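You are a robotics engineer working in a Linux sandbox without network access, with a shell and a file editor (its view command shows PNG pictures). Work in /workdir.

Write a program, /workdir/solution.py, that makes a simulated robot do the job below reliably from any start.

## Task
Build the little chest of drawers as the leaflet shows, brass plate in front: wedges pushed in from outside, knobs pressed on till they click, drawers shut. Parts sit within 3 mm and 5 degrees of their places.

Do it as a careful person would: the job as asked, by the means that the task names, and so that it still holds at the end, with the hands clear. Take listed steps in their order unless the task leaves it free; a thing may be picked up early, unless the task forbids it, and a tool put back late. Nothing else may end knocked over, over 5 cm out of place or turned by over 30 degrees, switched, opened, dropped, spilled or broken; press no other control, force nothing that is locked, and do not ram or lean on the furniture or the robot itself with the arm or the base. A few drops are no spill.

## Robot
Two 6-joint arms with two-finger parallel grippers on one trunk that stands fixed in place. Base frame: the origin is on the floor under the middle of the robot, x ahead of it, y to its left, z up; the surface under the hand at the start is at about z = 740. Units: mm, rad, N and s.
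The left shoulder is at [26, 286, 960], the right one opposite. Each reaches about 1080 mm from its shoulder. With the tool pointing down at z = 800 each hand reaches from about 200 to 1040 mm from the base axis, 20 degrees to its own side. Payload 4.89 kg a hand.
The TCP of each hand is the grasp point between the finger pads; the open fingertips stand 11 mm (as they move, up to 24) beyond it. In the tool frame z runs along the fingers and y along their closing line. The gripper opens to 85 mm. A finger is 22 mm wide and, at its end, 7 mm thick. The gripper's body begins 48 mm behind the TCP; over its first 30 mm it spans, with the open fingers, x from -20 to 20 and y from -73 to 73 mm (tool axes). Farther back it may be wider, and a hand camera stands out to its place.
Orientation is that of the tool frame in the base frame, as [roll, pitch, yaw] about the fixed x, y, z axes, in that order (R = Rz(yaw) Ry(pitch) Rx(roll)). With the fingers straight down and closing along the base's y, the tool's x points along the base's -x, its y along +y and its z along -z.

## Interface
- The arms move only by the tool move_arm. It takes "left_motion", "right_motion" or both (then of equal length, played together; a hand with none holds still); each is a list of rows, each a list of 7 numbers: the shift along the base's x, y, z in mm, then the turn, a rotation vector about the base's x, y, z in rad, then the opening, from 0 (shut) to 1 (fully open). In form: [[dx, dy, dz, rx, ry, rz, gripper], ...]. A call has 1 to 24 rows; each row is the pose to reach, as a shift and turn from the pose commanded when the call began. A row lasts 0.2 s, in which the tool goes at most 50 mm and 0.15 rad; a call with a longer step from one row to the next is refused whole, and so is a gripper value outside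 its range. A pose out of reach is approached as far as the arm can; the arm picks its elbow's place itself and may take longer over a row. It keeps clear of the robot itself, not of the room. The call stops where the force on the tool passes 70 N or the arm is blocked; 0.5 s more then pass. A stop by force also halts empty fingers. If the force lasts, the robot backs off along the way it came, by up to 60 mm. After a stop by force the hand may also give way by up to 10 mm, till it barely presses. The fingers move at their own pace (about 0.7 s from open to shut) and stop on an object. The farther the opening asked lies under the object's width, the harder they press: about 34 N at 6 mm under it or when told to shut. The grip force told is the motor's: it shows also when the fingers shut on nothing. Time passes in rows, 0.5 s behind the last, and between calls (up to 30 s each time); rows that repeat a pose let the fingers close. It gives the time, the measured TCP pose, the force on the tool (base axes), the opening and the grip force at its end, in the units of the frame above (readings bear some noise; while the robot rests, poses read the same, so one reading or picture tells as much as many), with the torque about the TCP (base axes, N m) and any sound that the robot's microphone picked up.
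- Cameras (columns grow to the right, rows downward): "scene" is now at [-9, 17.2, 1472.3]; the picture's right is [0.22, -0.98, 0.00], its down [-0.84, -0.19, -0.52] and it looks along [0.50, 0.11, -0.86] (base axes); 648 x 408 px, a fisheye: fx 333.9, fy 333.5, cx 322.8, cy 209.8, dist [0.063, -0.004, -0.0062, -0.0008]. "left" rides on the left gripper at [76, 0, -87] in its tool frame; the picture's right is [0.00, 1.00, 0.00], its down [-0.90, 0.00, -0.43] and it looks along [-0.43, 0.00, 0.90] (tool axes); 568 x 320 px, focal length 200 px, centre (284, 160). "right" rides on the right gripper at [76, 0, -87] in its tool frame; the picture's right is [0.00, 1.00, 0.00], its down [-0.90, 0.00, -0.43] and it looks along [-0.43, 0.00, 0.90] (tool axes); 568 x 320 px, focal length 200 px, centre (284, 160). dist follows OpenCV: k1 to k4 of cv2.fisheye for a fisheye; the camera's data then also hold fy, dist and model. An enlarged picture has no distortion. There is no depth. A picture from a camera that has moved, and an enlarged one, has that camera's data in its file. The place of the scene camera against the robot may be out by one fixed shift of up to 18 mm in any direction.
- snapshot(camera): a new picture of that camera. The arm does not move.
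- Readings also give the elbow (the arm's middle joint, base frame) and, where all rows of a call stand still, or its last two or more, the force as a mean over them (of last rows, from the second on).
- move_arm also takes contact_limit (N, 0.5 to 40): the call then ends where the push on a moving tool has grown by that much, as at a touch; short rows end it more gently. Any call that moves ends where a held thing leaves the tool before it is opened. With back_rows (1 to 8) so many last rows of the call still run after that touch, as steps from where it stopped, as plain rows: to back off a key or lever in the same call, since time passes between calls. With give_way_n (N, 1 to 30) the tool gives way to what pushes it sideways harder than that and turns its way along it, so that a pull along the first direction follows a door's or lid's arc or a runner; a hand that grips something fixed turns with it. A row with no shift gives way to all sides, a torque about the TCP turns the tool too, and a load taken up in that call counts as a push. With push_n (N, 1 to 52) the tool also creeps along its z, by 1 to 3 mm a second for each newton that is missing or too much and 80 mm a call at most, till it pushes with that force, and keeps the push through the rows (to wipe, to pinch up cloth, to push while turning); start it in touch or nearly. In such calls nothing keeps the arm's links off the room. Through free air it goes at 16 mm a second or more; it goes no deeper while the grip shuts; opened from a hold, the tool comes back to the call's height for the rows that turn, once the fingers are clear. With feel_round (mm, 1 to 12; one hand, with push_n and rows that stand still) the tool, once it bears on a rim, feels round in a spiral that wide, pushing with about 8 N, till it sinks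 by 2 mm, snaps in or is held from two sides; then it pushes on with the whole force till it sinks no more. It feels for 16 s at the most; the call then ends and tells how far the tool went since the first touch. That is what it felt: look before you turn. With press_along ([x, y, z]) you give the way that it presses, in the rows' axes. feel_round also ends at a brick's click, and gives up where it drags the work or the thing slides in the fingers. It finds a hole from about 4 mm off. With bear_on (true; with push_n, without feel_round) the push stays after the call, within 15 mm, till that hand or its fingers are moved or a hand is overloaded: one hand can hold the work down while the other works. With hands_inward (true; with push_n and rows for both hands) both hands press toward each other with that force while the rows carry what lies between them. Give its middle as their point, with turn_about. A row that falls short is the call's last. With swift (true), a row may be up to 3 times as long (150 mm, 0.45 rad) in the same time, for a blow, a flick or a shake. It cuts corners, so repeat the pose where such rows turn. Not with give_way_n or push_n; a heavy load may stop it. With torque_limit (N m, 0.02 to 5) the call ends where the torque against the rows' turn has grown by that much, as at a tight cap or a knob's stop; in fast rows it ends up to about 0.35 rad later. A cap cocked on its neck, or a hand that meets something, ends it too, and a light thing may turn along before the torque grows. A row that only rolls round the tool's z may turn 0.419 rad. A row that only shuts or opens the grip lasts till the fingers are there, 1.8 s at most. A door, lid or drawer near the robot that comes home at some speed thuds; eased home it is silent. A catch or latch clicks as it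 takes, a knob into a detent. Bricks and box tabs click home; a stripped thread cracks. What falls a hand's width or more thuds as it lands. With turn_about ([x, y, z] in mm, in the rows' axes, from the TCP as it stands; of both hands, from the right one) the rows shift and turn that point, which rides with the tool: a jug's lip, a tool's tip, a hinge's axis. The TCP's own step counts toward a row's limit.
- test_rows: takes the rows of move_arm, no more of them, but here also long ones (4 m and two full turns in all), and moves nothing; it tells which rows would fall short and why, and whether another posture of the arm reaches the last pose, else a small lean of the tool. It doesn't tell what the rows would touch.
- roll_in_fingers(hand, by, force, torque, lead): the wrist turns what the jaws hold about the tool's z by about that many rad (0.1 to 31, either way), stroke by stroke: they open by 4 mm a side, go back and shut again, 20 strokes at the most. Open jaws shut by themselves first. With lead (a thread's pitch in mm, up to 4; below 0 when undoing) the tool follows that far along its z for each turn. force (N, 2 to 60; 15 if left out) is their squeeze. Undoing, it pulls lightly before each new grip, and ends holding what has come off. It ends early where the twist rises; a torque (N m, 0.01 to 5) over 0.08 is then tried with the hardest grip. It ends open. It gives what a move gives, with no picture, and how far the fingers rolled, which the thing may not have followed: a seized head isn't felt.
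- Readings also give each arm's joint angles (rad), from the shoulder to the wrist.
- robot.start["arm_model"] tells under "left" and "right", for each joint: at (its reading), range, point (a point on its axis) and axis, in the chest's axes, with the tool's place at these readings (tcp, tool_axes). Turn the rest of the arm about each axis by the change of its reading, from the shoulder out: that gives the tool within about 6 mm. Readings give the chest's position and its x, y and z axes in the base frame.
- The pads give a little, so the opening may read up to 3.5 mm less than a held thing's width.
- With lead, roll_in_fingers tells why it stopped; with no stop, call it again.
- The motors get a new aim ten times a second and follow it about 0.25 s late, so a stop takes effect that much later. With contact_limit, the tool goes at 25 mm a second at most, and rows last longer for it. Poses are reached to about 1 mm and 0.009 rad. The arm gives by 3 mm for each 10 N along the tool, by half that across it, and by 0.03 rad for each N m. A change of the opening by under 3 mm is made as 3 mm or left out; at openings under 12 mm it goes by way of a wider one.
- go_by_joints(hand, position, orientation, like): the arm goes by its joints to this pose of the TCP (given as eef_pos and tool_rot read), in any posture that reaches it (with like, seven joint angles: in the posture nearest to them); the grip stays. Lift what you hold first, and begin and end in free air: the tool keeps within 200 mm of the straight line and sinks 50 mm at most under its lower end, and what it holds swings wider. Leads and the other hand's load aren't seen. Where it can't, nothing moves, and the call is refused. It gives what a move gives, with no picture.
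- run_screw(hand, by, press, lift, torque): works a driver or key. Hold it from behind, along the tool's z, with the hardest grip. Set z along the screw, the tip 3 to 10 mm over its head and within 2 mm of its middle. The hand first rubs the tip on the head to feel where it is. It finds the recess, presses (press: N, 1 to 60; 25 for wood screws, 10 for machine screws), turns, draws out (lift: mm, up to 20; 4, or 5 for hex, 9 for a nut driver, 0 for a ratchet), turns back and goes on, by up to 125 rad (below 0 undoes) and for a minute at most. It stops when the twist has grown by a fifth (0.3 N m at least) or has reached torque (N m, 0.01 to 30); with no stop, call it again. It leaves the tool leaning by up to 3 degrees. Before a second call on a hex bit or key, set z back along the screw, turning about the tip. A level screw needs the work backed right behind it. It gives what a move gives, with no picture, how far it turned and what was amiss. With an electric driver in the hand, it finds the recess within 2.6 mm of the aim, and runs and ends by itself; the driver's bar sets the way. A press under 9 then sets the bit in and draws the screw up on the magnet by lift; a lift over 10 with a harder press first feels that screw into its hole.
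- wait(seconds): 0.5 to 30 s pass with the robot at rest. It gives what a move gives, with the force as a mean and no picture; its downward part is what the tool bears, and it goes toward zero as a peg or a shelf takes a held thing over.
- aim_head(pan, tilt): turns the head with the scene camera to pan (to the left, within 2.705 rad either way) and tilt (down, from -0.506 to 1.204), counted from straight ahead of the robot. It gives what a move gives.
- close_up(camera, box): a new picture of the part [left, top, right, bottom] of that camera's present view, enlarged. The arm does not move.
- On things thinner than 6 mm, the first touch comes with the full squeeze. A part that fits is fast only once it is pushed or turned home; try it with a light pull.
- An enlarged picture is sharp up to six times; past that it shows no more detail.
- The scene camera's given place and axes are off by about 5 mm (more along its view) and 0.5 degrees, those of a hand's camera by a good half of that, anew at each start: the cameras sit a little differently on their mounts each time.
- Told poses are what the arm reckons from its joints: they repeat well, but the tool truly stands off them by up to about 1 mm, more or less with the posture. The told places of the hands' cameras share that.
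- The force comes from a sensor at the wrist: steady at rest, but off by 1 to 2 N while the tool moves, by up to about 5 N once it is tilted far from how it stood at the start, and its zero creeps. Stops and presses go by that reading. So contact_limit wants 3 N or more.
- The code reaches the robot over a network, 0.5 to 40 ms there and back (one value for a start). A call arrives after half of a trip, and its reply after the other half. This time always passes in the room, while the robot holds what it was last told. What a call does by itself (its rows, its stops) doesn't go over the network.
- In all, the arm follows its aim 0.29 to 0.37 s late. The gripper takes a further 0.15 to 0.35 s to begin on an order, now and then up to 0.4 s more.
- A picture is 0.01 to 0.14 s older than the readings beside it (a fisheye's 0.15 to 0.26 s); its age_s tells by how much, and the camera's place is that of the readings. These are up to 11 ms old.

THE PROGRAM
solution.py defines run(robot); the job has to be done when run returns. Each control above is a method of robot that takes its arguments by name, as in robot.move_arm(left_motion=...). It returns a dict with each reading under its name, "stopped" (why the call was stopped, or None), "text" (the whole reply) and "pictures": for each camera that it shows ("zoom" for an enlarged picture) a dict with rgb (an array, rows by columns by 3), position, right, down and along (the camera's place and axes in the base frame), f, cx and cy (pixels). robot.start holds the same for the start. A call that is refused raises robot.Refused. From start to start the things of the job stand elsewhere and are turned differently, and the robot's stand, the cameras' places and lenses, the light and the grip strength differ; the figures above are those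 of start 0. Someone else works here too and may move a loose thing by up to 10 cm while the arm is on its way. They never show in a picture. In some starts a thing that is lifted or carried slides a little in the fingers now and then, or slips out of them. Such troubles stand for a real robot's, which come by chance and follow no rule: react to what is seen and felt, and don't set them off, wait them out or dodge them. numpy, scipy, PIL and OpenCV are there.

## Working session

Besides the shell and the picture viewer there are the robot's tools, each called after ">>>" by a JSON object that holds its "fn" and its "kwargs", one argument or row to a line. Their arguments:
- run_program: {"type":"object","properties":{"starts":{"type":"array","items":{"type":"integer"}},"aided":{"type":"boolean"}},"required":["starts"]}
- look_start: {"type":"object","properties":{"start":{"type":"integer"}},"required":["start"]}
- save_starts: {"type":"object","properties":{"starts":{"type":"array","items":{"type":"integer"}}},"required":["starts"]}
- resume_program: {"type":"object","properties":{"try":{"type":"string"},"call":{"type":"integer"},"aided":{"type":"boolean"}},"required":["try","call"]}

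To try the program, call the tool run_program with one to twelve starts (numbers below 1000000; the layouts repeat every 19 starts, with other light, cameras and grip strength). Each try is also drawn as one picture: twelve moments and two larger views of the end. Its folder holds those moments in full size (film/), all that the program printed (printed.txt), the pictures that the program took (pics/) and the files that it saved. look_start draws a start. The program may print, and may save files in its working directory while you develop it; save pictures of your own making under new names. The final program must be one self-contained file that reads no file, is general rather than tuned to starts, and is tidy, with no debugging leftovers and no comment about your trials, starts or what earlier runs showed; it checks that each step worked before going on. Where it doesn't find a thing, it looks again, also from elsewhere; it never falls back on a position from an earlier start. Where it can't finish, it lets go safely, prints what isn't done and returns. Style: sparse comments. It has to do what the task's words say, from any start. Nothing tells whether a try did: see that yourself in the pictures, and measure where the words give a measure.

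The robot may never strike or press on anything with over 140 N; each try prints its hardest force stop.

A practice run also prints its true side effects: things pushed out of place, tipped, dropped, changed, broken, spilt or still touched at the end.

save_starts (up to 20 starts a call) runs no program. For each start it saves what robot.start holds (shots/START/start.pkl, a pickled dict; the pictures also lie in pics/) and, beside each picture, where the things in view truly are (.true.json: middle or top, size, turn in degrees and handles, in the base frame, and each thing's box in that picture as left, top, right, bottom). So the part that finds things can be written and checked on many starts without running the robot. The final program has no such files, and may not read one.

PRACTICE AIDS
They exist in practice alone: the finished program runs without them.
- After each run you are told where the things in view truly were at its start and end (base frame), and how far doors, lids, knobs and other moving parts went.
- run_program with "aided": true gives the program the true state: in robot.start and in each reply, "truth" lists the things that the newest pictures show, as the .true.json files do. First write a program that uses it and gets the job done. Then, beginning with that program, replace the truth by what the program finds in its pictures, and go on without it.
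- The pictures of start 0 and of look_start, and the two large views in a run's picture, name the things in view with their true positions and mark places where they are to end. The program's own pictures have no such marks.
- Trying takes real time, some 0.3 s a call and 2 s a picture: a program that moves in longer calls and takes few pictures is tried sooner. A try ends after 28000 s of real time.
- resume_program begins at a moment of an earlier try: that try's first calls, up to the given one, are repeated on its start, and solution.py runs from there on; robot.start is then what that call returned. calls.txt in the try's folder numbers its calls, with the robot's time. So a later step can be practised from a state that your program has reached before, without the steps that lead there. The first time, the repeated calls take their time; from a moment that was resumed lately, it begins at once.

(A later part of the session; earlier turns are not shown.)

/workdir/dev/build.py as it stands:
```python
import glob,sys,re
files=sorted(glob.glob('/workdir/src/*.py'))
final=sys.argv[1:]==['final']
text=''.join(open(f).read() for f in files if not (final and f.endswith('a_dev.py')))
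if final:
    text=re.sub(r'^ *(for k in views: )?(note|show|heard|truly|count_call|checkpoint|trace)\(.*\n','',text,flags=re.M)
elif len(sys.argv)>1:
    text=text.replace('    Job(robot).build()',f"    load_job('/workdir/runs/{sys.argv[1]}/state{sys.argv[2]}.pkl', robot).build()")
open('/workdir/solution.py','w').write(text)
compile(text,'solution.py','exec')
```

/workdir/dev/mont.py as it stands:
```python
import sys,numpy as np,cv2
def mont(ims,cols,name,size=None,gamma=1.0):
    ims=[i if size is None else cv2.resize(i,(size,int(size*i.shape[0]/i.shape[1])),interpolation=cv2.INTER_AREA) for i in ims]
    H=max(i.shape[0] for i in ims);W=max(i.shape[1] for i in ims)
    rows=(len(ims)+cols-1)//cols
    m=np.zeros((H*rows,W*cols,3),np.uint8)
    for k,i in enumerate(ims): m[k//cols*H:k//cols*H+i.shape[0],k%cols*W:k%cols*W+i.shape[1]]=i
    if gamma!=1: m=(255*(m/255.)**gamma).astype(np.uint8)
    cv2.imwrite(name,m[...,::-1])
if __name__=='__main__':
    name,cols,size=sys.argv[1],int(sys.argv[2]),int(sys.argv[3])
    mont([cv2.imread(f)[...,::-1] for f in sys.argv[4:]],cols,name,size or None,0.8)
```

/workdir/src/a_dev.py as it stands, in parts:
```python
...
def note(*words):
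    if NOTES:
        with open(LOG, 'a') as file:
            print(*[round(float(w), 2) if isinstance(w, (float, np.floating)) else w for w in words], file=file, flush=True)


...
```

>>> {"fn": "run_program", "kwargs": {
  "starts": [1008,2017,3027,4035,5044,6059,7067,8075,9084,10093,11101,12111],
  "aided": false
}}

```text
start 1008: the program ran to its end; ended at 1372 s after 680 calls; force stops 0; side effects: none; picture: runs/024_start1008/film.png
truly, at the start (base frame, mm): chest plinth middle [692.0, 154.0, 749.0], turned 122.0 degrees; left chest side middle [924.0, 274.0, 813.0], turned -139.0 degrees; right chest side middle [834.0, 194.0, 813.0], turned -139.0 degrees; chest partition middle [879.0, 234.0, 796.0], turned -139.0 degrees; chest backboard middle [933.0, 173.0, 789.0], turned -139.0 degrees; chest shelf middle [378.0, 28.0, 744.0], turned -126.0 degrees; chest shelf middle [503.0, -130.0, 744.0], turned 137.0 degrees; chest cover board middle [864.0, 418.0, 757.0], turned 45.0 degrees; tusk wedge middle [729.0, -72.0, 747.0], turned -141.0 degrees; tusk wedge middle [676.0, -162.0, 747.0], turned 34.0 degrees; small drawer middle [525.0, 115.0, 758.0], turned -139.0 degrees; small drawer middle [485.0, 33.0, 758.0], turned -134.0 degrees; small drawer middle [629.0, 33.0, 758.0], turned -134.0 degrees; small drawer middle [600.0, -49.0, 758.0], turned -143.0 degrees; drawer knob middle [587.0, -183.0, 763.0], turned -145.0 degrees; drawer knob middle [609.0, -214.0, 763.0], turned -145.0 degrees
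truly, at the end (base frame, mm): chest plinth middle [690.0, 199.0, 749.0], turned -72.0 degrees; left chest side middle [670.0, 259.0, 809.0], turned -72.0 degrees; right chest side middle [710.0, 138.0, 809.0], turned -72.0 degrees; chest partition middle [684.0, 197.0, 792.0], turned -72.0 degrees; chest backboard middle [726.0, 211.0, 797.0], turned 108.0 degrees; chest shelf middle [675.0, 228.0, 799.0], turned -72.0 degrees; chest shelf middle [696.0, 167.0, 799.0], turned 108.0 degrees; chest cover board middle [689.0, 199.0, 857.0], turned -72.0 degrees; tusk wedge middle [709.0, 140.0, 859.0], turned 108.0 degrees; tusk wedge middle [670.0, 258.0, 859.0], turned -71.0 degrees; small drawer middle [695.0, 167.0, 776.0], turned -72.0 degrees; small drawer middle [675.0, 228.0, 821.0], turned -72.0 degrees; small drawer middle [695.0, 168.0, 821.0], turned -72.0 degrees; small drawer middle [675.0, 227.0, 776.0], turned -72.0 degrees; drawer knob middle [632.0, 213.0, 776.0], turned -72.0 degrees; drawer knob middle [652.0, 154.0, 821.0], turned -72.0 degrees
The chest is built.

start 2017: the program ran to its end; ended at 1469 s after 718 calls; force stops 0; side effects: none; picture: runs/024_start2017/film.png
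truly, at the start (base frame, mm): chest plinth middle [628.0, 215.0, 749.0], turned -76.0 degrees; left chest side middle [933.0, 338.0, 813.0], turned -124.0 degrees; right chest side middle [867.0, 238.0, 813.0], turned -124.0 degrees; chest partition middle [900.0, 288.0, 796.0], turned -124.0 degrees; chest backboard middle [968.0, 243.0, 789.0], turned -124.0 degrees; chest shelf middle [334.0, 18.0, 744.0], turned -174.0 degrees; chest shelf middle [431.0, -87.0, 744.0], turned -133.0 degrees; chest cover board middle [800.0, 414.0, 757.0], turned -128.0 degrees; tusk wedge middle [701.0, 78.0, 747.0], turned -171.0 degrees; tusk wedge middle [634.0, -115.0, 747.0], turned 20.0 degrees; small drawer middle [478.0, 164.0, 758.0], turned -130.0 degrees; small drawer middle [415.0, 111.0, 758.0], turned -125.0 degrees; small drawer middle [529.0, 66.0, 758.0], turned -128.0 degrees; small drawer middle [496.0, -20.0, 758.0], turned -144.0 degrees; drawer knob middle [515.0, -124.0, 763.0], turned -150.0 degrees; drawer knob middle [534.0, -157.0, 763.0], turned -150.0 degrees
truly, at the end (base frame, mm): chest plinth middle [668.0, 237.0, 749.0], turned -79.0 degrees; left chest side middle [656.0, 300.0, 809.0], turned -79.0 degrees; right chest side middle [681.0, 174.0, 809.0], turned -79.0 degrees; chest partition middle [663.0, 236.0, 792.0], turned -79.0 degrees; chest backboard middle [706.0, 244.0, 797.0], turned 101.0 degrees; chest shelf middle [670.0, 204.0, 799.0], turned -79.0 degrees; chest shelf middle [658.0, 267.0, 799.0], turned -79.0 degrees; chest cover board middle [668.0, 237.0, 857.0], turned 101.0 degrees; tusk wedge middle [680.0, 176.0, 859.0], turned 101.0 degrees; tusk wedge middle [656.0, 298.0, 859.0], turned -79.0 degrees; small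 drawer middle [658.0, 267.0, 776.0], turned -79.0 degrees; small drawer middle [670.0, 205.0, 776.0], turned -79.0 degrees; small drawer middle [658.0, 267.0, 821.0], turned -79.0 degrees; small drawer middle [670.0, 204.0, 821.0], turned -80.0 degrees; drawer knob middle [613.0, 258.0, 776.0], turned -79.0 degrees; drawer knob middle [613.0, 258.0, 821.0], turned 101.0 degrees
The chest is built.

start 3027: the program ran to its end; ended at 1861 s after 979 calls; force stops 0; side effects: chest knob2 on the floor; picture: runs/024_start3027/film.png
truly, at the start (base frame, mm): chest plinth middle [730.0, -6.0, 749.0], turned -42.0 degrees; left chest side middle [936.0, 132.0, 813.0], turned -128.0 degrees; right chest side middle [862.0, 38.0, 813.0], turned -128.0 degrees; chest partition middle [899.0, 85.0, 796.0], turned -128.0 degrees; chest backboard middle [963.0, 34.0, 789.0], turned -128.0 degrees; chest shelf middle [361.0, -207.0, 744.0], turned -155.0 degrees; chest shelf middle [434.0, -329.0, 744.0], turned -133.0 degrees; chest cover board middle [777.0, 223.0, 757.0], turned -127.0 degrees; tusk wedge middle [691.0, -283.0, 747.0], turned -126.0 degrees; tusk wedge middle [560.0, -260.0, 747.0], turned 96.0 degrees; small drawer middle [567.0, -57.0, 758.0], turned -128.0 degrees; small drawer middle [444.0, -66.0, 758.0], turned -152.0 degrees; small drawer middle [649.0, -155.0, 758.0], turned -104.0 degrees; small drawer middle [486.0, -193.0, 758.0], turned -131.0 degrees; drawer knob middle [531.0, -341.0, 763.0], turned -138.0 degrees; drawer knob middle [557.0, -369.0, 763.0], turned -138.0 degrees
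truly, at the end (base frame, mm): chest plinth middle [719.0, 19.0, 749.0], turned -70.0 degrees; left chest side middle [698.0, 79.0, 809.0], turned -70.0 degrees; right chest side middle [741.0, -42.0, 809.0], turned -70.0 degrees; chest partition middle [714.0, 17.0, 792.0], turned -70.0 degrees; chest backboard middle [756.0, 32.0, 797.0], turned -70.0 degrees; chest shelf middle [704.0, 47.0, 799.0], turned -70.0 degrees; chest shelf middle [726.0, -13.0, 799.0], turned -70.0 degrees; chest cover board middle [719.0, 19.0, 857.0], turned 110.0 degrees; tusk wedge middle [740.0, -40.0, 859.0], turned 110.0 degrees; tusk wedge middle [698.0, 77.0, 859.0], turned -70.0 degrees; small drawer middle [704.0, 47.0, 776.0], turned -70.0 degrees; small drawer middle [725.0, -12.0, 776.0], turned -70.0 degrees; small drawer middle [704.0, 48.0, 821.0], turned -70.0 degrees; small drawer middle [726.0, -14.0, 821.0], turned -70.0 degrees; drawer knob middle [683.0, -28.0, 776.0], turned -70.0 degrees; drawer knob middle [661.0, 32.0, 776.0], turned -70.0 degrees
Setback: the right hand was stopped: it fell short
Setback: the drawer is not where it was
Setback: the knob does not go in
Setback: the knob has shifted too far in the fingers
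Setback: no free way for the right hand
Setback: no free way for the right hand
Setback: no free way for the right hand
Setback: no free way for the right hand
Setback: no free way for the right hand
Setback: no free way for the right hand
Not done: knob

start 4035: the program ran to its end; ended at 1355 s after 691 calls; force stops 0; side effects: none; picture: runs/024_start4035/film.png
truly, at the start (base frame, mm): chest plinth middle [689.0, -109.0, 749.0], turned -48.0 degrees; left chest side middle [835.0, 97.0, 813.0], turned -112.0 degrees; right chest side middle [790.0, -15.0, 813.0], turned -112.0 degrees; chest partition middle [812.0, 41.0, 796.0], turned -112.0 degrees; chest backboard middle [888.0, 11.0, 789.0], turned -112.0 degrees; chest shelf middle [327.0, -232.0, 744.0], turned 48.0 degrees; chest shelf middle [543.0, -408.0, 744.0], turned 118.0 degrees; chest cover board middle [783.0, 237.0, 757.0], turned -130.0 degrees; tusk wedge middle [660.0, -238.0, 747.0], turned 115.0 degrees; tusk wedge middle [611.0, -321.0, 747.0], turned 5.0 degrees; small drawer middle [492.0, -72.0, 758.0], turned -140.0 degrees; small drawer middle [390.0, -162.0, 758.0], turned -123.0 degrees; small drawer middle [572.0, -146.0, 758.0], turned -134.0 degrees; small drawer middle [529.0, -247.0, 758.0], turned -152.0 degrees; drawer knob middle [446.0, -266.0, 763.0], turned -152.0 degrees; drawer knob middle [463.0, -300.0, 763.0], turned -152.0 degrees
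truly, at the end (base frame, mm): chest plinth middle [653.0, 30.0, 749.0], turned -107.0 degrees; left chest side middle [672.0, 91.0, 809.0], turned -107.0 degrees; right chest side middle [635.0, -32.0, 809.0], turned -107.0 degrees; chest partition middle [648.0, 31.0, 792.0], turned -107.0 degrees; chest backboard middle [691.0, 19.0, 797.0], turned -107.0 degrees; chest shelf middle [658.0, 62.0, 799.0], turned 73.0 degrees; chest shelf middle [640.0, 1.0, 799.0], turned 73.0 degrees; chest cover board middle [653.0, 30.0, 857.0], turned 73.0 degrees; tusk wedge middle [635.0, -30.0, 859.0], turned 73.0 degrees; tusk wedge middle [671.0, 89.0, 859.0], turned -107.0 degrees; small drawer middle [658.0, 62.0, 821.0], turned -107.0 degrees; small drawer middle [640.0, 1.0, 821.0], turned -107.0 degrees; small drawer middle [640.0, 0.0, 776.0], turned -107.0 degrees; small drawer middle [658.0, 62.0, 776.0], turned -107.0 degrees; drawer knob middle [596.0, 14.0, 821.0], turned -107.0 degrees; drawer knob middle [615.0, 75.0, 821.0], turned -107.0 degrees
Setback: the shelf is not where it was
The chest is built.

start 5044: the program ran to its end; ended at 1402 s after 725 calls; force stops 0; side effects: none; picture: runs/024_start5044/film.png
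truly, at the start (base frame, mm): chest plinth middle [718.0, 125.0, 749.0], turned 61.0 degrees; left chest side middle [956.0, 340.0, 813.0], turned -162.0 degrees; right chest side middle [842.0, 302.0, 813.0], turned -162.0 degrees; chest partition middle [899.0, 321.0, 796.0], turned -162.0 degrees; chest backboard middle [925.0, 244.0, 789.0], turned -162.0 degrees; chest shelf middle [351.0, -6.0, 744.0], turned 19.0 degrees; chest shelf middle [590.0, -252.0, 744.0], turned -38.0 degrees; chest cover board middle [770.0, 440.0, 757.0], turned -145.0 degrees; tusk wedge middle [642.0, -43.0, 747.0], turned 133.0 degrees; tusk wedge middle [599.0, -96.0, 747.0], turned -128.0 degrees; small drawer middle [512.0, 143.0, 758.0], turned -121.0 degrees; small drawer middle [440.0, 93.0, 758.0], turned -131.0 degrees; small drawer middle [577.0, 26.0, 758.0], turned -142.0 degrees; small drawer middle [491.0, -8.0, 758.0], turned -116.0 degrees; drawer knob middle [504.0, -154.0, 763.0], turned -121.0 degrees; drawer knob middle [537.0, -173.0, 763.0], turned -121.0 degrees
truly, at the end (base frame, mm): chest plinth middle [677.0, 226.0, 749.0], turned -65.0 degrees; left chest side middle [651.0, 284.0, 809.0], turned -65.0 degrees; right chest side middle [704.0, 167.0, 809.0], turned -65.0 degrees; chest partition middle [672.0, 223.0, 792.0], turned -65.0 degrees; chest backboard middle [712.0, 242.0, 797.0], turned 115.0 degrees; chest shelf middle [660.0, 252.0, 799.0], turned 115.0 degrees; chest shelf middle [687.0, 194.0, 799.0], turned -65.0 degrees; chest cover board middle [677.0, 226.0, 857.0], turned 115.0 degrees; tusk wedge middle [703.0, 169.0, 859.0], turned 115.0 degrees; tusk wedge middle [651.0, 282.0, 859.0], turned -65.0 degrees; small drawer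 middle [660.0, 253.0, 776.0], turned -65.0 degrees; small drawer middle [686.0, 195.0, 776.0], turned -66.0 degrees; small drawer middle [687.0, 194.0, 821.0], turned -65.0 degrees; small drawer middle [660.0, 252.0, 821.0], turned -65.0 degrees; drawer knob middle [618.0, 234.0, 776.0], turned -65.0 degrees; drawer knob middle [619.0, 233.0, 821.0], turned 115.0 degrees
Setback: the plinth slipped out of the left hand
The chest is built.

start 6059: the program ran to its end; ended at 1402 s after 686 calls; force stops 0; side effects: none; picture: runs/024_start6059/film.png
truly, at the start (base frame, mm): chest plinth middle [759.0, 0.0, 749.0], turned -20.0 degrees; left chest side middle [939.0, 273.0, 813.0], turned -117.0 degrees; right chest side middle [884.0, 166.0, 813.0], turned -117.0 degrees; chest partition middle [912.0, 219.0, 796.0], turned -117.0 degrees; chest backboard middle [984.0, 182.0, 789.0], turned -117.0 degrees; chest shelf middle [365.0, -88.0, 744.0], turned -35.0 degrees; chest shelf middle [660.0, -328.0, 744.0], turned -117.0 degrees; chest cover board middle [657.0, 200.0, 757.0], turned -145.0 degrees; tusk wedge middle [710.0, -177.0, 747.0], turned -135.0 degrees; tusk wedge middle [616.0, -201.0, 747.0], turned 18.0 degrees; small drawer middle [520.0, 7.0, 758.0], turned -134.0 degrees; small drawer middle [450.0, -40.0, 758.0], turned -128.0 degrees; small drawer middle [636.0, -82.0, 758.0], turned -136.0 degrees; small drawer middle [559.0, -122.0, 758.0], turned -121.0 degrees; drawer knob middle [498.0, -181.0, 763.0], turned -147.0 degrees; drawer knob middle [519.0, -213.0, 763.0], turned -147.0 degrees
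truly, at the end (base frame, mm): chest plinth middle [759.0, 43.0, 749.0], turned -123.0 degrees; left chest side middle [794.0, 97.0, 809.0], turned -123.0 degrees; right chest side middle [724.0, -10.0, 809.0], turned -123.0 degrees; chest partition middle [754.0, 46.0, 792.0], turned -123.0 degrees; chest backboard middle [791.0, 22.0, 797.0], turned -123.0 degrees; chest shelf middle [773.0, 73.0, 799.0], turned 57.0 degrees; chest shelf middle [737.0, 19.0, 799.0], turned -123.0 degrees; chest cover board middle [759.0, 43.0, 857.0], turned -123.0 degrees; tusk wedge middle [724.0, -9.0, 859.0], turned 57.0 degrees; tusk wedge middle [793.0, 96.0, 859.0], turned -123.0 degrees; small drawer middle [773.0, 73.0, 776.0], turned -123.0 degrees; small drawer middle [772.0, 72.0, 821.0], turned -123.0 degrees; small drawer middle [737.0, 19.0, 776.0], turned -123.0 degrees; small drawer middle [737.0, 19.0, 821.0], turned -123.0 degrees; drawer knob middle [699.0, 44.0, 776.0], turned -123.0 degrees; drawer knob middle [734.0, 97.0, 821.0], turned 57.0 degrees
The chest is built.

start 7067: the program ran to its end; ended at 1544 s after 792 calls; force stops 0; side effects: none; picture: runs/024_start7067/film.png
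truly, at the start (base frame, mm): chest plinth middle [560.0, 3.0, 749.0], turned 77.0 degrees; left chest side middle [603.0, 309.0, 813.0], turned -72.0 degrees; right chest side middle [640.0, 195.0, 813.0], turned -72.0 degrees; chest partition middle [621.0, 252.0, 796.0], turned -72.0 degrees; chest backboard middle [699.0, 277.0, 789.0], turned -72.0 degrees; chest shelf middle [401.0, -367.0, 744.0], turned -10.0 degrees; chest shelf middle [574.0, -365.0, 744.0], turned 121.0 degrees; chest cover board middle [462.0, 295.0, 757.0], turned -83.0 degrees; tusk wedge middle [729.0, -95.0, 747.0], turned -52.0 degrees; tusk wedge middle [735.0, -175.0, 747.0], turned 36.0 degrees; small drawer middle [405.0, -99.0, 758.0], turned -102.0 degrees; small drawer middle [421.0, -236.0, 758.0], turned -86.0 degrees; small drawer middle [606.0, -165.0, 758.0], turned -100.0 degrees; small drawer middle [527.0, -258.0, 758.0], turned -124.0 degrees; drawer knob middle [726.0, -282.0, 763.0], turned -89.0 degrees; drawer knob middle [774.0, -241.0, 746.0], turned 67.0 degrees
truly, at the end (base frame, mm): chest plinth middle [593.0, 4.0, 749.0], turned -100.0 degrees; left chest side middle [604.0, 67.0, 809.0], turned -100.0 degrees; right chest side middle [582.0, -59.0, 809.0], turned -100.0 degrees; chest partition middle [588.0, 5.0, 792.0], turned -100.0 degrees; chest backboard middle [631.0, -3.0, 797.0], turned -100.0 degrees; chest shelf middle [583.0, -27.0, 799.0], turned 80.0 degrees; chest shelf middle [594.0, 37.0, 799.0], turned 80.0 degrees; chest cover board middle [593.0, 4.0, 857.0], turned -100.0 degrees; tusk wedge middle [582.0, -57.0, 859.0], turned 80.0 degrees; tusk wedge middle [604.0, 65.0, 859.0], turned -100.0 degrees; small drawer middle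 [583.0, -26.0, 821.0], turned -101.0 degrees; small drawer middle [594.0, 36.0, 776.0], turned -100.0 degrees; small drawer middle [583.0, -26.0, 776.0], turned -100.0 degrees; small drawer middle [594.0, 36.0, 821.0], turned -100.0 degrees; drawer knob middle [538.0, -18.0, 776.0], turned -100.0 degrees; drawer knob middle [549.0, 44.0, 776.0], turned 80.0 degrees
The chest is built.

start 8075: the program ran to its end; ended at 1473 s after 769 calls; force stops 0; side effects: none; picture: runs/024_start8075/film.png
truly, at the start (base frame, mm): chest plinth middle [412.0, 33.0, 749.0], turned -99.0 degrees; left chest side middle [449.0, 305.0, 813.0], turned -83.0 degrees; right chest side middle [463.0, 186.0, 813.0], turned -83.0 degrees; chest partition middle [456.0, 245.0, 796.0], turned -83.0 degrees; chest backboard middle [537.0, 255.0, 789.0], turned -83.0 degrees; chest shelf middle [310.0, -328.0, 744.0], turned 169.0 degrees; chest shelf middle [464.0, -313.0, 744.0], turned -83.0 degrees; chest cover board middle [311.0, 260.0, 757.0], turned -89.0 degrees; tusk wedge middle [525.0, -20.0, 747.0], turned 161.0 degrees; tusk wedge middle [600.0, -97.0, 747.0], turned 114.0 degrees; small drawer middle [262.0, 7.0, 758.0], turned -69.0 degrees; small drawer middle [291.0, -164.0, 758.0], turned -120.0 degrees; small drawer middle [411.0, -118.0, 758.0], turned -104.0 degrees; small drawer middle [419.0, -222.0, 758.0], turned -96.0 degrees; drawer knob middle [636.0, -233.0, 763.0], turned -69.0 degrees; drawer knob middle [672.0, -219.0, 763.0], turned -69.0 degrees
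truly, at the end (base frame, mm): chest plinth middle [522.0, 16.0, 749.0], turned -93.0 degrees; left chest side middle [526.0, 80.0, 809.0], turned -94.0 degrees; right chest side middle [519.0, -48.0, 809.0], turned -93.0 degrees; chest partition middle [517.0, 16.0, 792.0], turned -94.0 degrees; chest backboard middle [561.0, 14.0, 797.0], turned -93.0 degrees; chest shelf middle [519.0, 48.0, 799.0], turned -93.0 degrees; chest shelf middle [516.0, -16.0, 799.0], turned -93.0 degrees; chest cover board middle [522.0, 16.0, 857.0], turned -93.0 degrees; tusk wedge middle [519.0, -46.0, 859.0], turned 87.0 degrees; tusk wedge middle [526.0, 78.0, 859.0], turned -94.0 degrees; small drawer middle [519.0, 49.0, 776.0], turned -94.0 degrees; small drawer middle [516.0, -16.0, 776.0], turned -93.0 degrees; small drawer middle [519.0, 49.0, 821.0], turned -93.0 degrees; small drawer middle [516.0, -15.0, 821.0], turned -94.0 degrees; drawer knob middle [470.0, -12.0, 821.0], turned -94.0 degrees; drawer knob middle [474.0, 51.0, 776.0], turned -125.0 degrees
Setback: the drawer is not where it was
The chest is built.

start 9084: the program ran to its end; ended at 1622 s after 819 calls; force stops 0; side effects: none; picture: runs/024_start9084/film.png
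truly, at the start (base frame, mm): chest plinth middle [674.0, 245.0, 749.0], turned 93.0 degrees; left chest side middle [963.0, 404.0, 813.0], turned -146.0 degrees; right chest side middle [864.0, 336.0, 813.0], turned -146.0 degrees; chest partition middle [913.0, 370.0, 796.0], turned -146.0 degrees; chest backboard middle [960.0, 303.0, 789.0], turned -146.0 degrees; chest shelf middle [355.0, 39.0, 744.0], turned -125.0 degrees; chest shelf middle [447.0, -33.0, 744.0], turned -125.0 degrees; chest cover board middle [802.0, 494.0, 757.0], turned -139.0 degrees; tusk wedge middle [706.0, 62.0, 747.0], turned -132.0 degrees; tusk wedge middle [645.0, 19.0, 747.0], turned 172.0 degrees; small drawer middle [484.0, 199.0, 758.0], turned -144.0 degrees; small drawer middle [449.0, 103.0, 758.0], turned -158.0 degrees; small drawer middle [580.0, 84.0, 758.0], turned -133.0 degrees; small drawer middle [561.0, -6.0, 758.0], turned -134.0 degrees; drawer knob middle [553.0, -99.0, 763.0], turned -144.0 degrees; drawer knob middle [575.0, -129.0, 763.0], turned -144.0 degrees
truly, at the end (base frame, mm): chest plinth middle [683.0, 259.0, 749.0], turned -72.0 degrees; left chest side middle [663.0, 320.0, 809.0], turned -72.0 degrees; right chest side middle [702.0, 198.0, 809.0], turned -72.0 degrees; chest partition middle [677.0, 257.0, 792.0], turned -72.0 degrees; chest backboard middle [719.0, 271.0, 797.0], turned 108.0 degrees; chest shelf middle [688.0, 227.0, 799.0], turned -72.0 degrees; chest shelf middle [669.0, 288.0, 799.0], turned -72.0 degrees; chest cover board middle [682.0, 259.0, 857.0], turned 108.0 degrees; tusk wedge middle [664.0, 319.0, 859.0], turned -72.0 degrees; tusk wedge middle [701.0, 200.0, 859.0], turned 108.0 degrees; small drawer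 middle [688.0, 227.0, 776.0], turned -72.0 degrees; small drawer middle [668.0, 288.0, 776.0], turned -72.0 degrees; small drawer middle [688.0, 228.0, 821.0], turned -72.0 degrees; small drawer middle [669.0, 288.0, 821.0], turned -72.0 degrees; drawer knob middle [625.0, 274.0, 776.0], turned 107.0 degrees; drawer knob middle [626.0, 274.0, 821.0], turned -72.0 degrees
Setback: the wedge slipped out of the left hand
The chest is built.

start 10093: the program ran to its end; ended at 1532 s after 769 calls; force stops 0; side effects: none; picture: runs/024_start10093/film.png
truly, at the start (base frame, mm): chest plinth middle [737.0, -14.0, 749.0], turned 136.0 degrees; left chest side middle [860.0, 203.0, 813.0], turned -150.0 degrees; right chest side middle [756.0, 143.0, 813.0], turned -150.0 degrees; chest partition middle [808.0, 173.0, 796.0], turned -150.0 degrees; chest backboard middle [849.0, 102.0, 789.0], turned -150.0 degrees; chest shelf middle [517.0, 171.0, 744.0], turned 19.0 degrees; chest shelf middle [648.0, -261.0, 744.0], turned -145.0 degrees; chest cover board middle [733.0, 339.0, 757.0], turned 35.0 degrees; tusk wedge middle [722.0, -136.0, 747.0], turned -129.0 degrees; tusk wedge middle [565.0, -151.0, 747.0], turned -81.0 degrees; small drawer middle [591.0, 94.0, 758.0], turned -133.0 degrees; small drawer middle [457.0, 16.0, 758.0], turned -136.0 degrees; small drawer middle [608.0, -36.0, 758.0], turned -132.0 degrees; small drawer middle [459.0, -82.0, 758.0], turned -136.0 degrees; drawer knob middle [490.0, -175.0, 763.0], turned -121.0 degrees; drawer knob middle [534.0, -168.0, 747.0], turned 157.0 degrees
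truly, at the end (base frame, mm): chest plinth middle [688.0, -42.0, 749.0], turned -139.0 degrees; left chest side middle [737.0, 0.0, 809.0], turned -139.0 degrees; right chest side middle [640.0, -84.0, 809.0], turned -139.0 degrees; chest partition middle [685.0, -38.0, 792.0], turned -139.0 degrees; chest backboard middle [714.0, -71.0, 797.0], turned -139.0 degrees; chest shelf middle [710.0, -18.0, 799.0], turned 41.0 degrees; chest shelf middle [661.0, -60.0, 799.0], turned -139.0 degrees; chest cover board middle [688.0, -42.0, 857.0], turned 41.0 degrees; tusk wedge middle [735.0, -1.0, 859.0], turned -139.0 degrees; tusk wedge middle [641.0, -83.0, 859.0], turned 41.0 degrees; small drawer middle [709.0, -18.0, 776.0], turned -139.0 degrees; small drawer middle [709.0, -18.0, 821.0], turned -139.0 degrees; small drawer middle [661.0, -60.0, 776.0], turned -139.0 degrees; small drawer middle [661.0, -60.0, 821.0], turned -139.0 degrees; drawer knob middle [632.0, -26.0, 776.0], turned -139.0 degrees; drawer knob middle [679.0, 16.0, 776.0], turned 41.0 degrees
Setback: the wedge is not where it was
The chest is built.

start 11101: the program ran to its end; ended at 1421 s after 731 calls; force stops 0; side effects: none; picture: runs/024_start11101/film.png
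truly, at the start (base frame, mm): chest plinth middle [728.0, -42.0, 749.0], turned 178.0 degrees; left chest side middle [882.0, 212.0, 813.0], turned -134.0 degrees; right chest side middle [798.0, 126.0, 813.0], turned -134.0 degrees; chest partition middle [840.0, 169.0, 796.0], turned -134.0 degrees; chest backboard middle [899.0, 112.0, 789.0], turned -134.0 degrees; chest shelf middle [347.0, -153.0, 744.0], turned -35.0 degrees; chest shelf middle [473.0, -266.0, 744.0], turned -123.0 degrees; chest cover board middle [758.0, 283.0, 757.0], turned -140.0 degrees; tusk wedge middle [669.0, -182.0, 747.0], turned -131.0 degrees; tusk wedge middle [646.0, -304.0, 747.0], turned -74.0 degrees; small drawer middle [545.0, 47.0, 758.0], turned -132.0 degrees; small drawer middle [419.0, -25.0, 758.0], turned -130.0 degrees; small drawer middle [585.0, -127.0, 758.0], turned -130.0 degrees; small drawer middle [467.0, -126.0, 758.0], turned -154.0 degrees; drawer knob middle [571.0, -331.0, 763.0], turned -142.0 degrees; drawer knob middle [594.0, -361.0, 763.0], turned -142.0 degrees
truly, at the end (base frame, mm): chest plinth middle [665.0, 65.0, 749.0], turned -71.0 degrees; left chest side middle [645.0, 126.0, 809.0], turned -71.0 degrees; right chest side middle [686.0, 4.0, 809.0], turned -71.0 degrees; chest partition middle [660.0, 63.0, 792.0], turned -71.0 degrees; chest backboard middle [702.0, 78.0, 797.0], turned 109.0 degrees; chest shelf middle [672.0, 33.0, 799.0], turned 109.0 degrees; chest shelf middle [651.0, 94.0, 799.0], turned -71.0 degrees; chest cover board middle [665.0, 65.0, 857.0], turned 109.0 degrees; tusk wedge middle [685.0, 6.0, 859.0], turned 109.0 degrees; tusk wedge middle [645.0, 124.0, 859.0], turned -71.0 degrees; small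 drawer middle [671.0, 33.0, 776.0], turned -71.0 degrees; small drawer middle [671.0, 34.0, 821.0], turned -71.0 degrees; small drawer middle [650.0, 94.0, 821.0], turned -71.0 degrees; small drawer middle [650.0, 94.0, 776.0], turned -71.0 degrees; drawer knob middle [608.0, 79.0, 776.0], turned -71.0 degrees; drawer knob middle [629.0, 19.0, 821.0], turned -71.0 degrees
Setback: the left side is not where it was
Setback: the shelf is not where it was
The chest is built.

start 12111: the program ran to its end; ended at 1412 s after 698 calls; force stops 0; side effects: none; picture: runs/024_start12111/film.png
truly, at the start (base frame, mm): chest plinth middle [659.0, 116.0, 749.0], turned -135.0 degrees; left chest side middle [943.0, 275.0, 813.0], turned -136.0 degrees; right chest side middle [857.0, 192.0, 813.0], turned -136.0 degrees; chest partition middle [900.0, 233.0, 796.0], turned -136.0 degrees; chest backboard middle [957.0, 174.0, 789.0], turned -136.0 degrees; chest shelf middle [308.0, -78.0, 744.0], turned 134.0 degrees; chest shelf middle [424.0, -157.0, 744.0], turned -130.0 degrees; chest cover board middle [759.0, 338.0, 757.0], turned -143.0 degrees; tusk wedge middle [683.0, -7.0, 747.0], turned 138.0 degrees; tusk wedge middle [610.0, -161.0, 747.0], turned -163.0 degrees; small drawer middle [477.0, 110.0, 758.0], turned -134.0 degrees; small drawer middle [425.0, -19.0, 758.0], turned -153.0 degrees; small drawer middle [539.0, -1.0, 758.0], turned -115.0 degrees; small drawer middle [510.0, -106.0, 758.0], turned -125.0 degrees; drawer knob middle [509.0, -210.0, 763.0], turned -144.0 degrees; drawer knob middle [531.0, -241.0, 763.0], turned -144.0 degrees
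truly, at the end (base frame, mm): chest plinth middle [665.0, 115.0, 749.0], turned -131.0 degrees; left chest side middle [708.0, 164.0, 809.0], turned -131.0 degrees; right chest side middle [624.0, 67.0, 809.0], turned -131.0 degrees; chest partition middle [661.0, 119.0, 792.0], turned -131.0 degrees; chest backboard middle [695.0, 90.0, 797.0], turned 49.0 degrees; chest shelf middle [683.0, 142.0, 799.0], turned -131.0 degrees; chest shelf middle [641.0, 94.0, 799.0], turned -131.0 degrees; chest cover board middle [665.0, 115.0, 857.0], turned -131.0 degrees; tusk wedge middle [624.0, 68.0, 859.0], turned 49.0 degrees; tusk wedge middle [706.0, 163.0, 859.0], turned -131.0 degrees; small drawer middle [641.0, 94.0, 776.0], turned -131.0 degrees; small drawer middle [683.0, 142.0, 776.0], turned -131.0 degrees; small drawer middle [641.0, 94.0, 821.0], turned -131.0 degrees; small drawer middle [682.0, 142.0, 821.0], turned -131.0 degrees; drawer knob middle [649.0, 172.0, 776.0], turned 49.0 degrees; drawer knob middle [607.0, 124.0, 821.0], turned 46.0 degrees
The chest is built.
```

View /workdir/runs/024_start3027/film.png

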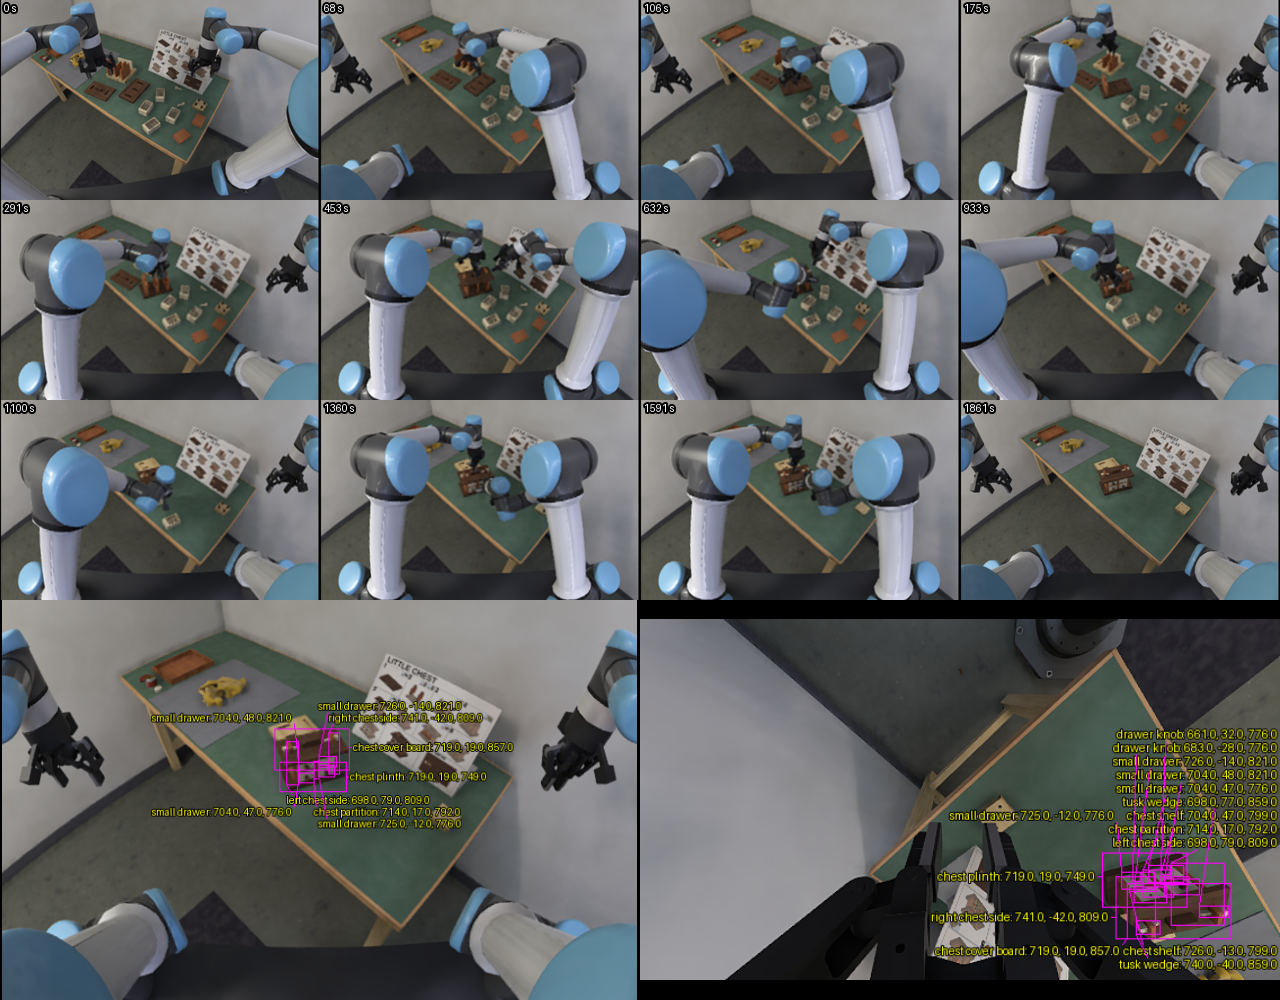

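```bash
cd /workdir; cp solution.py final_024.py; cp -r src src_v6; ls runs/024_start3027; tail -40 runs/024_start3027/calls.txt | tr '\n' ';'; ls runs/024_start3027/pics | grep png | sort -n | tail -60 | tr '\n' ' '
```

```text
calls.txt
film
film.png
pics
printed.txt
solution.py
940 1813.6 s close_up;941 1813.6 s close_up;942 1813.6 s close_up;943 1813.7 s close_up;944 1816.6 s wait;945 1817.6 s aim_head;946 1818.8 s wait;947 1818.8 s close_up;948 1818.8 s close_up;949 1818.8 s close_up;950 1818.9 s close_up;951 1821.8 s wait;952 1822.8 s aim_head;953 1823.9 s wait;954 1823.9 s close_up;955 1824.0 s close_up;956 1824.0 s close_up;957 1824.0 s close_up;958 1826.9 s wait;959 1827.9 s aim_head;960 1829.0 s wait;961 1829.0 s close_up;962 1829.1 s close_up;963 1829.1 s close_up;964 1829.2 s close_up;965 1832.4 s wait;966 1833.5 s aim_head;967 1834.6 s wait;968 1834.6 s close_up;969 1834.6 s close_up;970 1834.7 s close_up;971 1834.7 s close_up;972 1838.0 s wait;973 1842.7 s move_arm;974 1847.4 s move_arm;975 1852.1 s move_arm;976 1854.6 s move_arm;977 1855.9 s move_arm;978 1857.8 s move_arm;979 1860.6 s move_arm;702_zoom.png 714_zoom.png 715_zoom.png 721_zoom.png 734_zoom.png 746_zoom.png 747_zoom.png 753_zoom.png 765_zoom.png 766_zoom.png 772_zoom.png 788_zoom.png 801_zoom.png 802_zoom.png 808_zoom.png 819_zoom.png 820_zoom.png 826_zoom.png 858_zoom.png 859_zoom.png 860_zoom.png 861_zoom.png 867_zoom.png 911_zoom.png 912_zoom.png 913_zoom.png 914_zoom.png 920_zoom.png 975_zoom.png 976_zoom.png 977_zoom.png 978_zoom.png 984_zoom.png 985_zoom.png 986_zoom.png 987_zoom.png 994_zoom.png 995_zoom.png 996_zoom.png 997_zoom.png 1001_zoom.png 1002_zoom.png 1003_zoom.png 1004_zoom.png 1008_zoom.png 1009_zoom.png 1010_zoom.png 1011_zoom.png 1015_zoom.png 1016_zoom.png 1017_zoom.png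 1018_zoom.png 1022_zoom.png 1023_zoom.png 1024_zoom.png 1025_zoom.png 1029_zoom.png 1030_zoom.png 1031_zoom.png 1032_zoom.png 
```

```bash
cd /workdir && P=runs/024_start3027/pics && python3 dev/mont.py pics/m.png 4 400 $P/765_zoom.png $P/766_zoom.png $P/772_zoom.png $P/788_zoom.png $P/801_zoom.png $P/802_zoom.png $P/808_zoom.png $P/819_zoom.png $P/820_zoom.png $P/826_zoom.png $P/858_zoom.png $P/859_zoom.png $P/860_zoom.png $P/861_zoom.png $P/867_zoom.png $P/911_zoom.png $P/912_zoom.png $P/913_zoom.png $P/914_zoom.png $P/920_zoom.png; sed -n '735,940p' runs/024_start3027/calls.txt | awk '{printf "%s:%s ", $1, substr($4,1,1)}'
```

```text
735:m 736:m 737:m 738:m 739:m 740:m 741:m 742:w 743:c 744:c 745:m 746:m 747:m 748:m 749:w 750:c 751:m 752:m 753:m 754:m 755:m 756:m 757:m 758:m 759:m 760:w 761:c 762:c 763:m 764:m 765:m 766:m 767:w 768:c 769:m 770:m 771:m 772:m 773:m 774:m 775:m 776:m 777:m 778:m 779:m 780:m 781:m 782:m 783:m 784:m 785:m 786:m 787:m 788:m 789:m 790:m 791:m 792:m 793:m 794:m 795:m 796:m 797:m 798:w 799:c 800:c 801:c 802:c 803:m 804:m 805:m 806:m 807:w 808:c 809:m 810:m 811:m 812:m 813:m 814:m 815:m 816:m 817:m 818:m 819:m 820:m 821:m 822:m 823:m 824:m 825:m 826:m 827:m 828:m 829:m 830:m 831:m 832:m 833:m 834:m 835:m 836:m 837:m 838:m 839:m 840:m 841:m 842:m 843:m 844:m 845:m 846:m 847:m 848:m 849:m 850:w 851:c 852:c 853:c 854:c 855:m 856:m 857:m 858:m 859:w 860:c 861:m 862:m 863:m 864:m 865:m 866:m 867:m 868:m 869:m 870:m 871:m 872:m 873:m 874:m 875:m 876:m 877:m 878:m 879:m 880:m 881:m 882:m 883:m 884:m 885:m 886:m 887:m 888:m 889:m 890:m 891:m 892:m 893:m 894:m 895:m 896:m 897:m 898:m 899:m 900:m 901:m 902:m 903:m 904:m 905:m 906:m 907:m 908:w 909:m 910:m 911:m 912:a 913:w 914:c 915:c 916:c 917:c 918:m 919:m 920:m 921:m 922:w 923:c 924:c 925:c 926:c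 927:w 928:m 929:m 930:m 931:a 932:w 933:c 934:c 935:c 936:c 937:w 938:a 939:w 940:c 
```

View /workdir/pics/m.png

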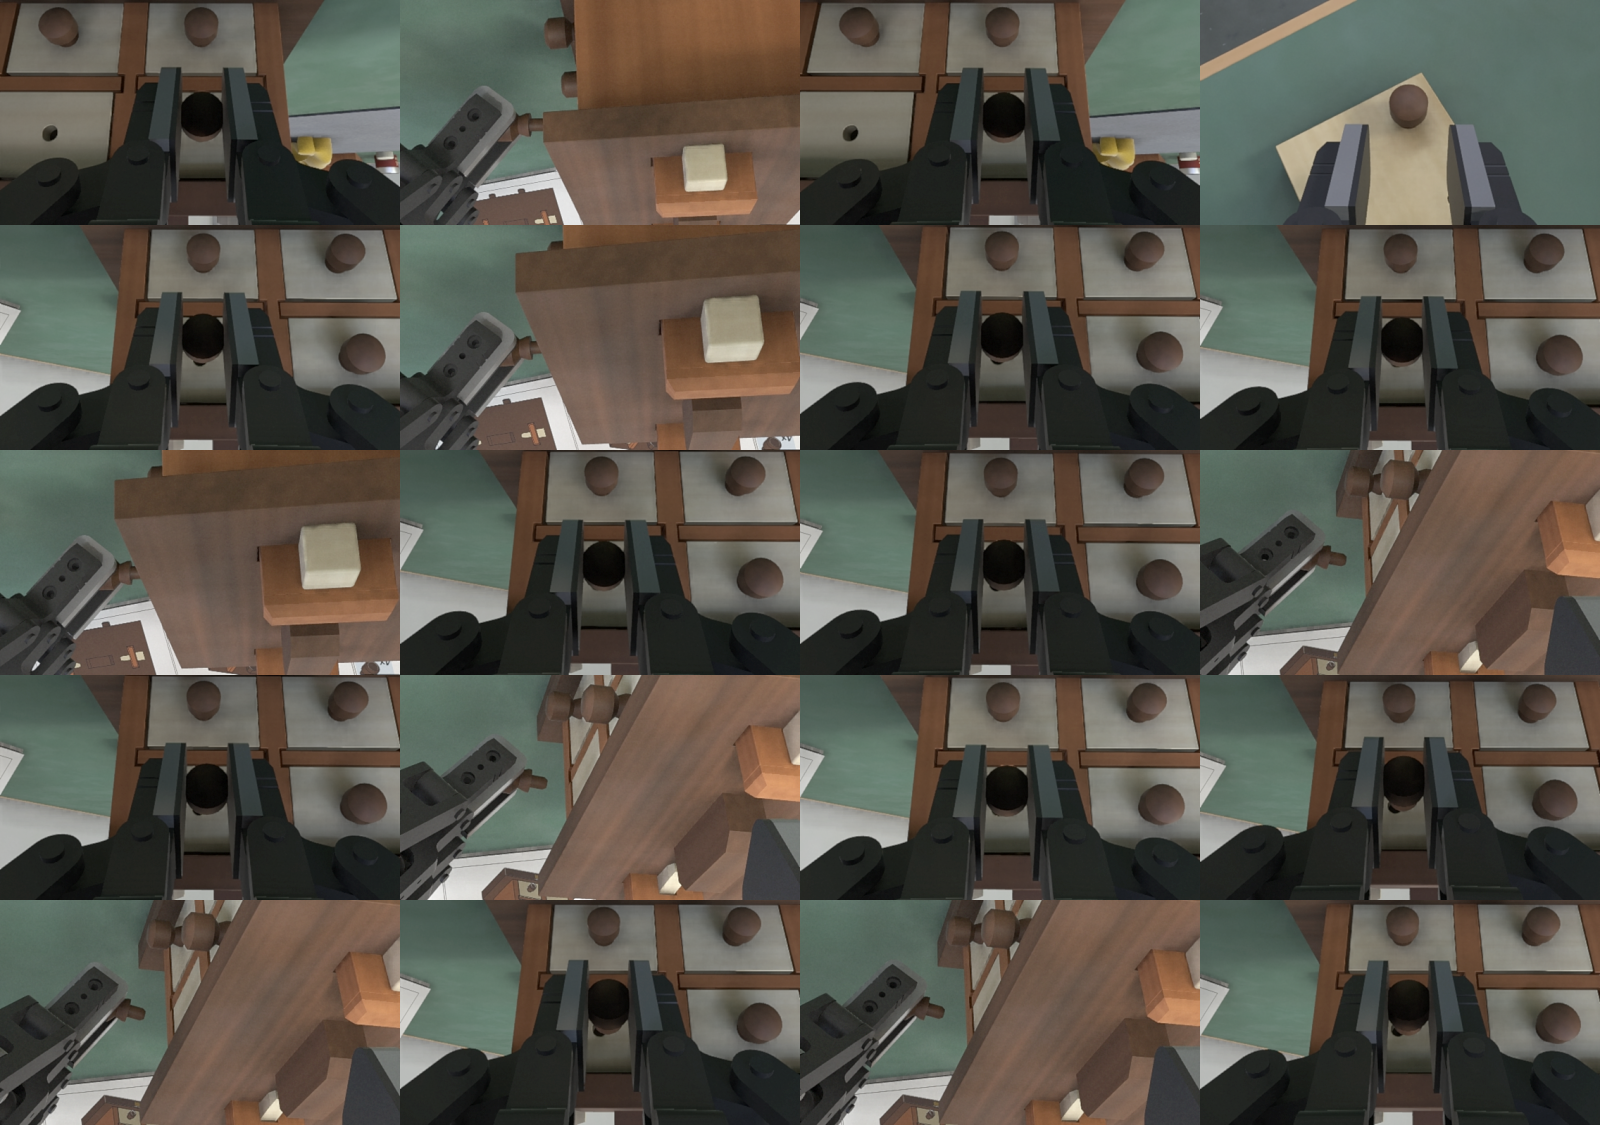

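```bash
cd /workdir && python3 dev/build.py && grep -c "note(" solution.py; grep -l feel_round runs/*/solution.py src_v*/* 2>/dev/null | head
```

```text
30
```

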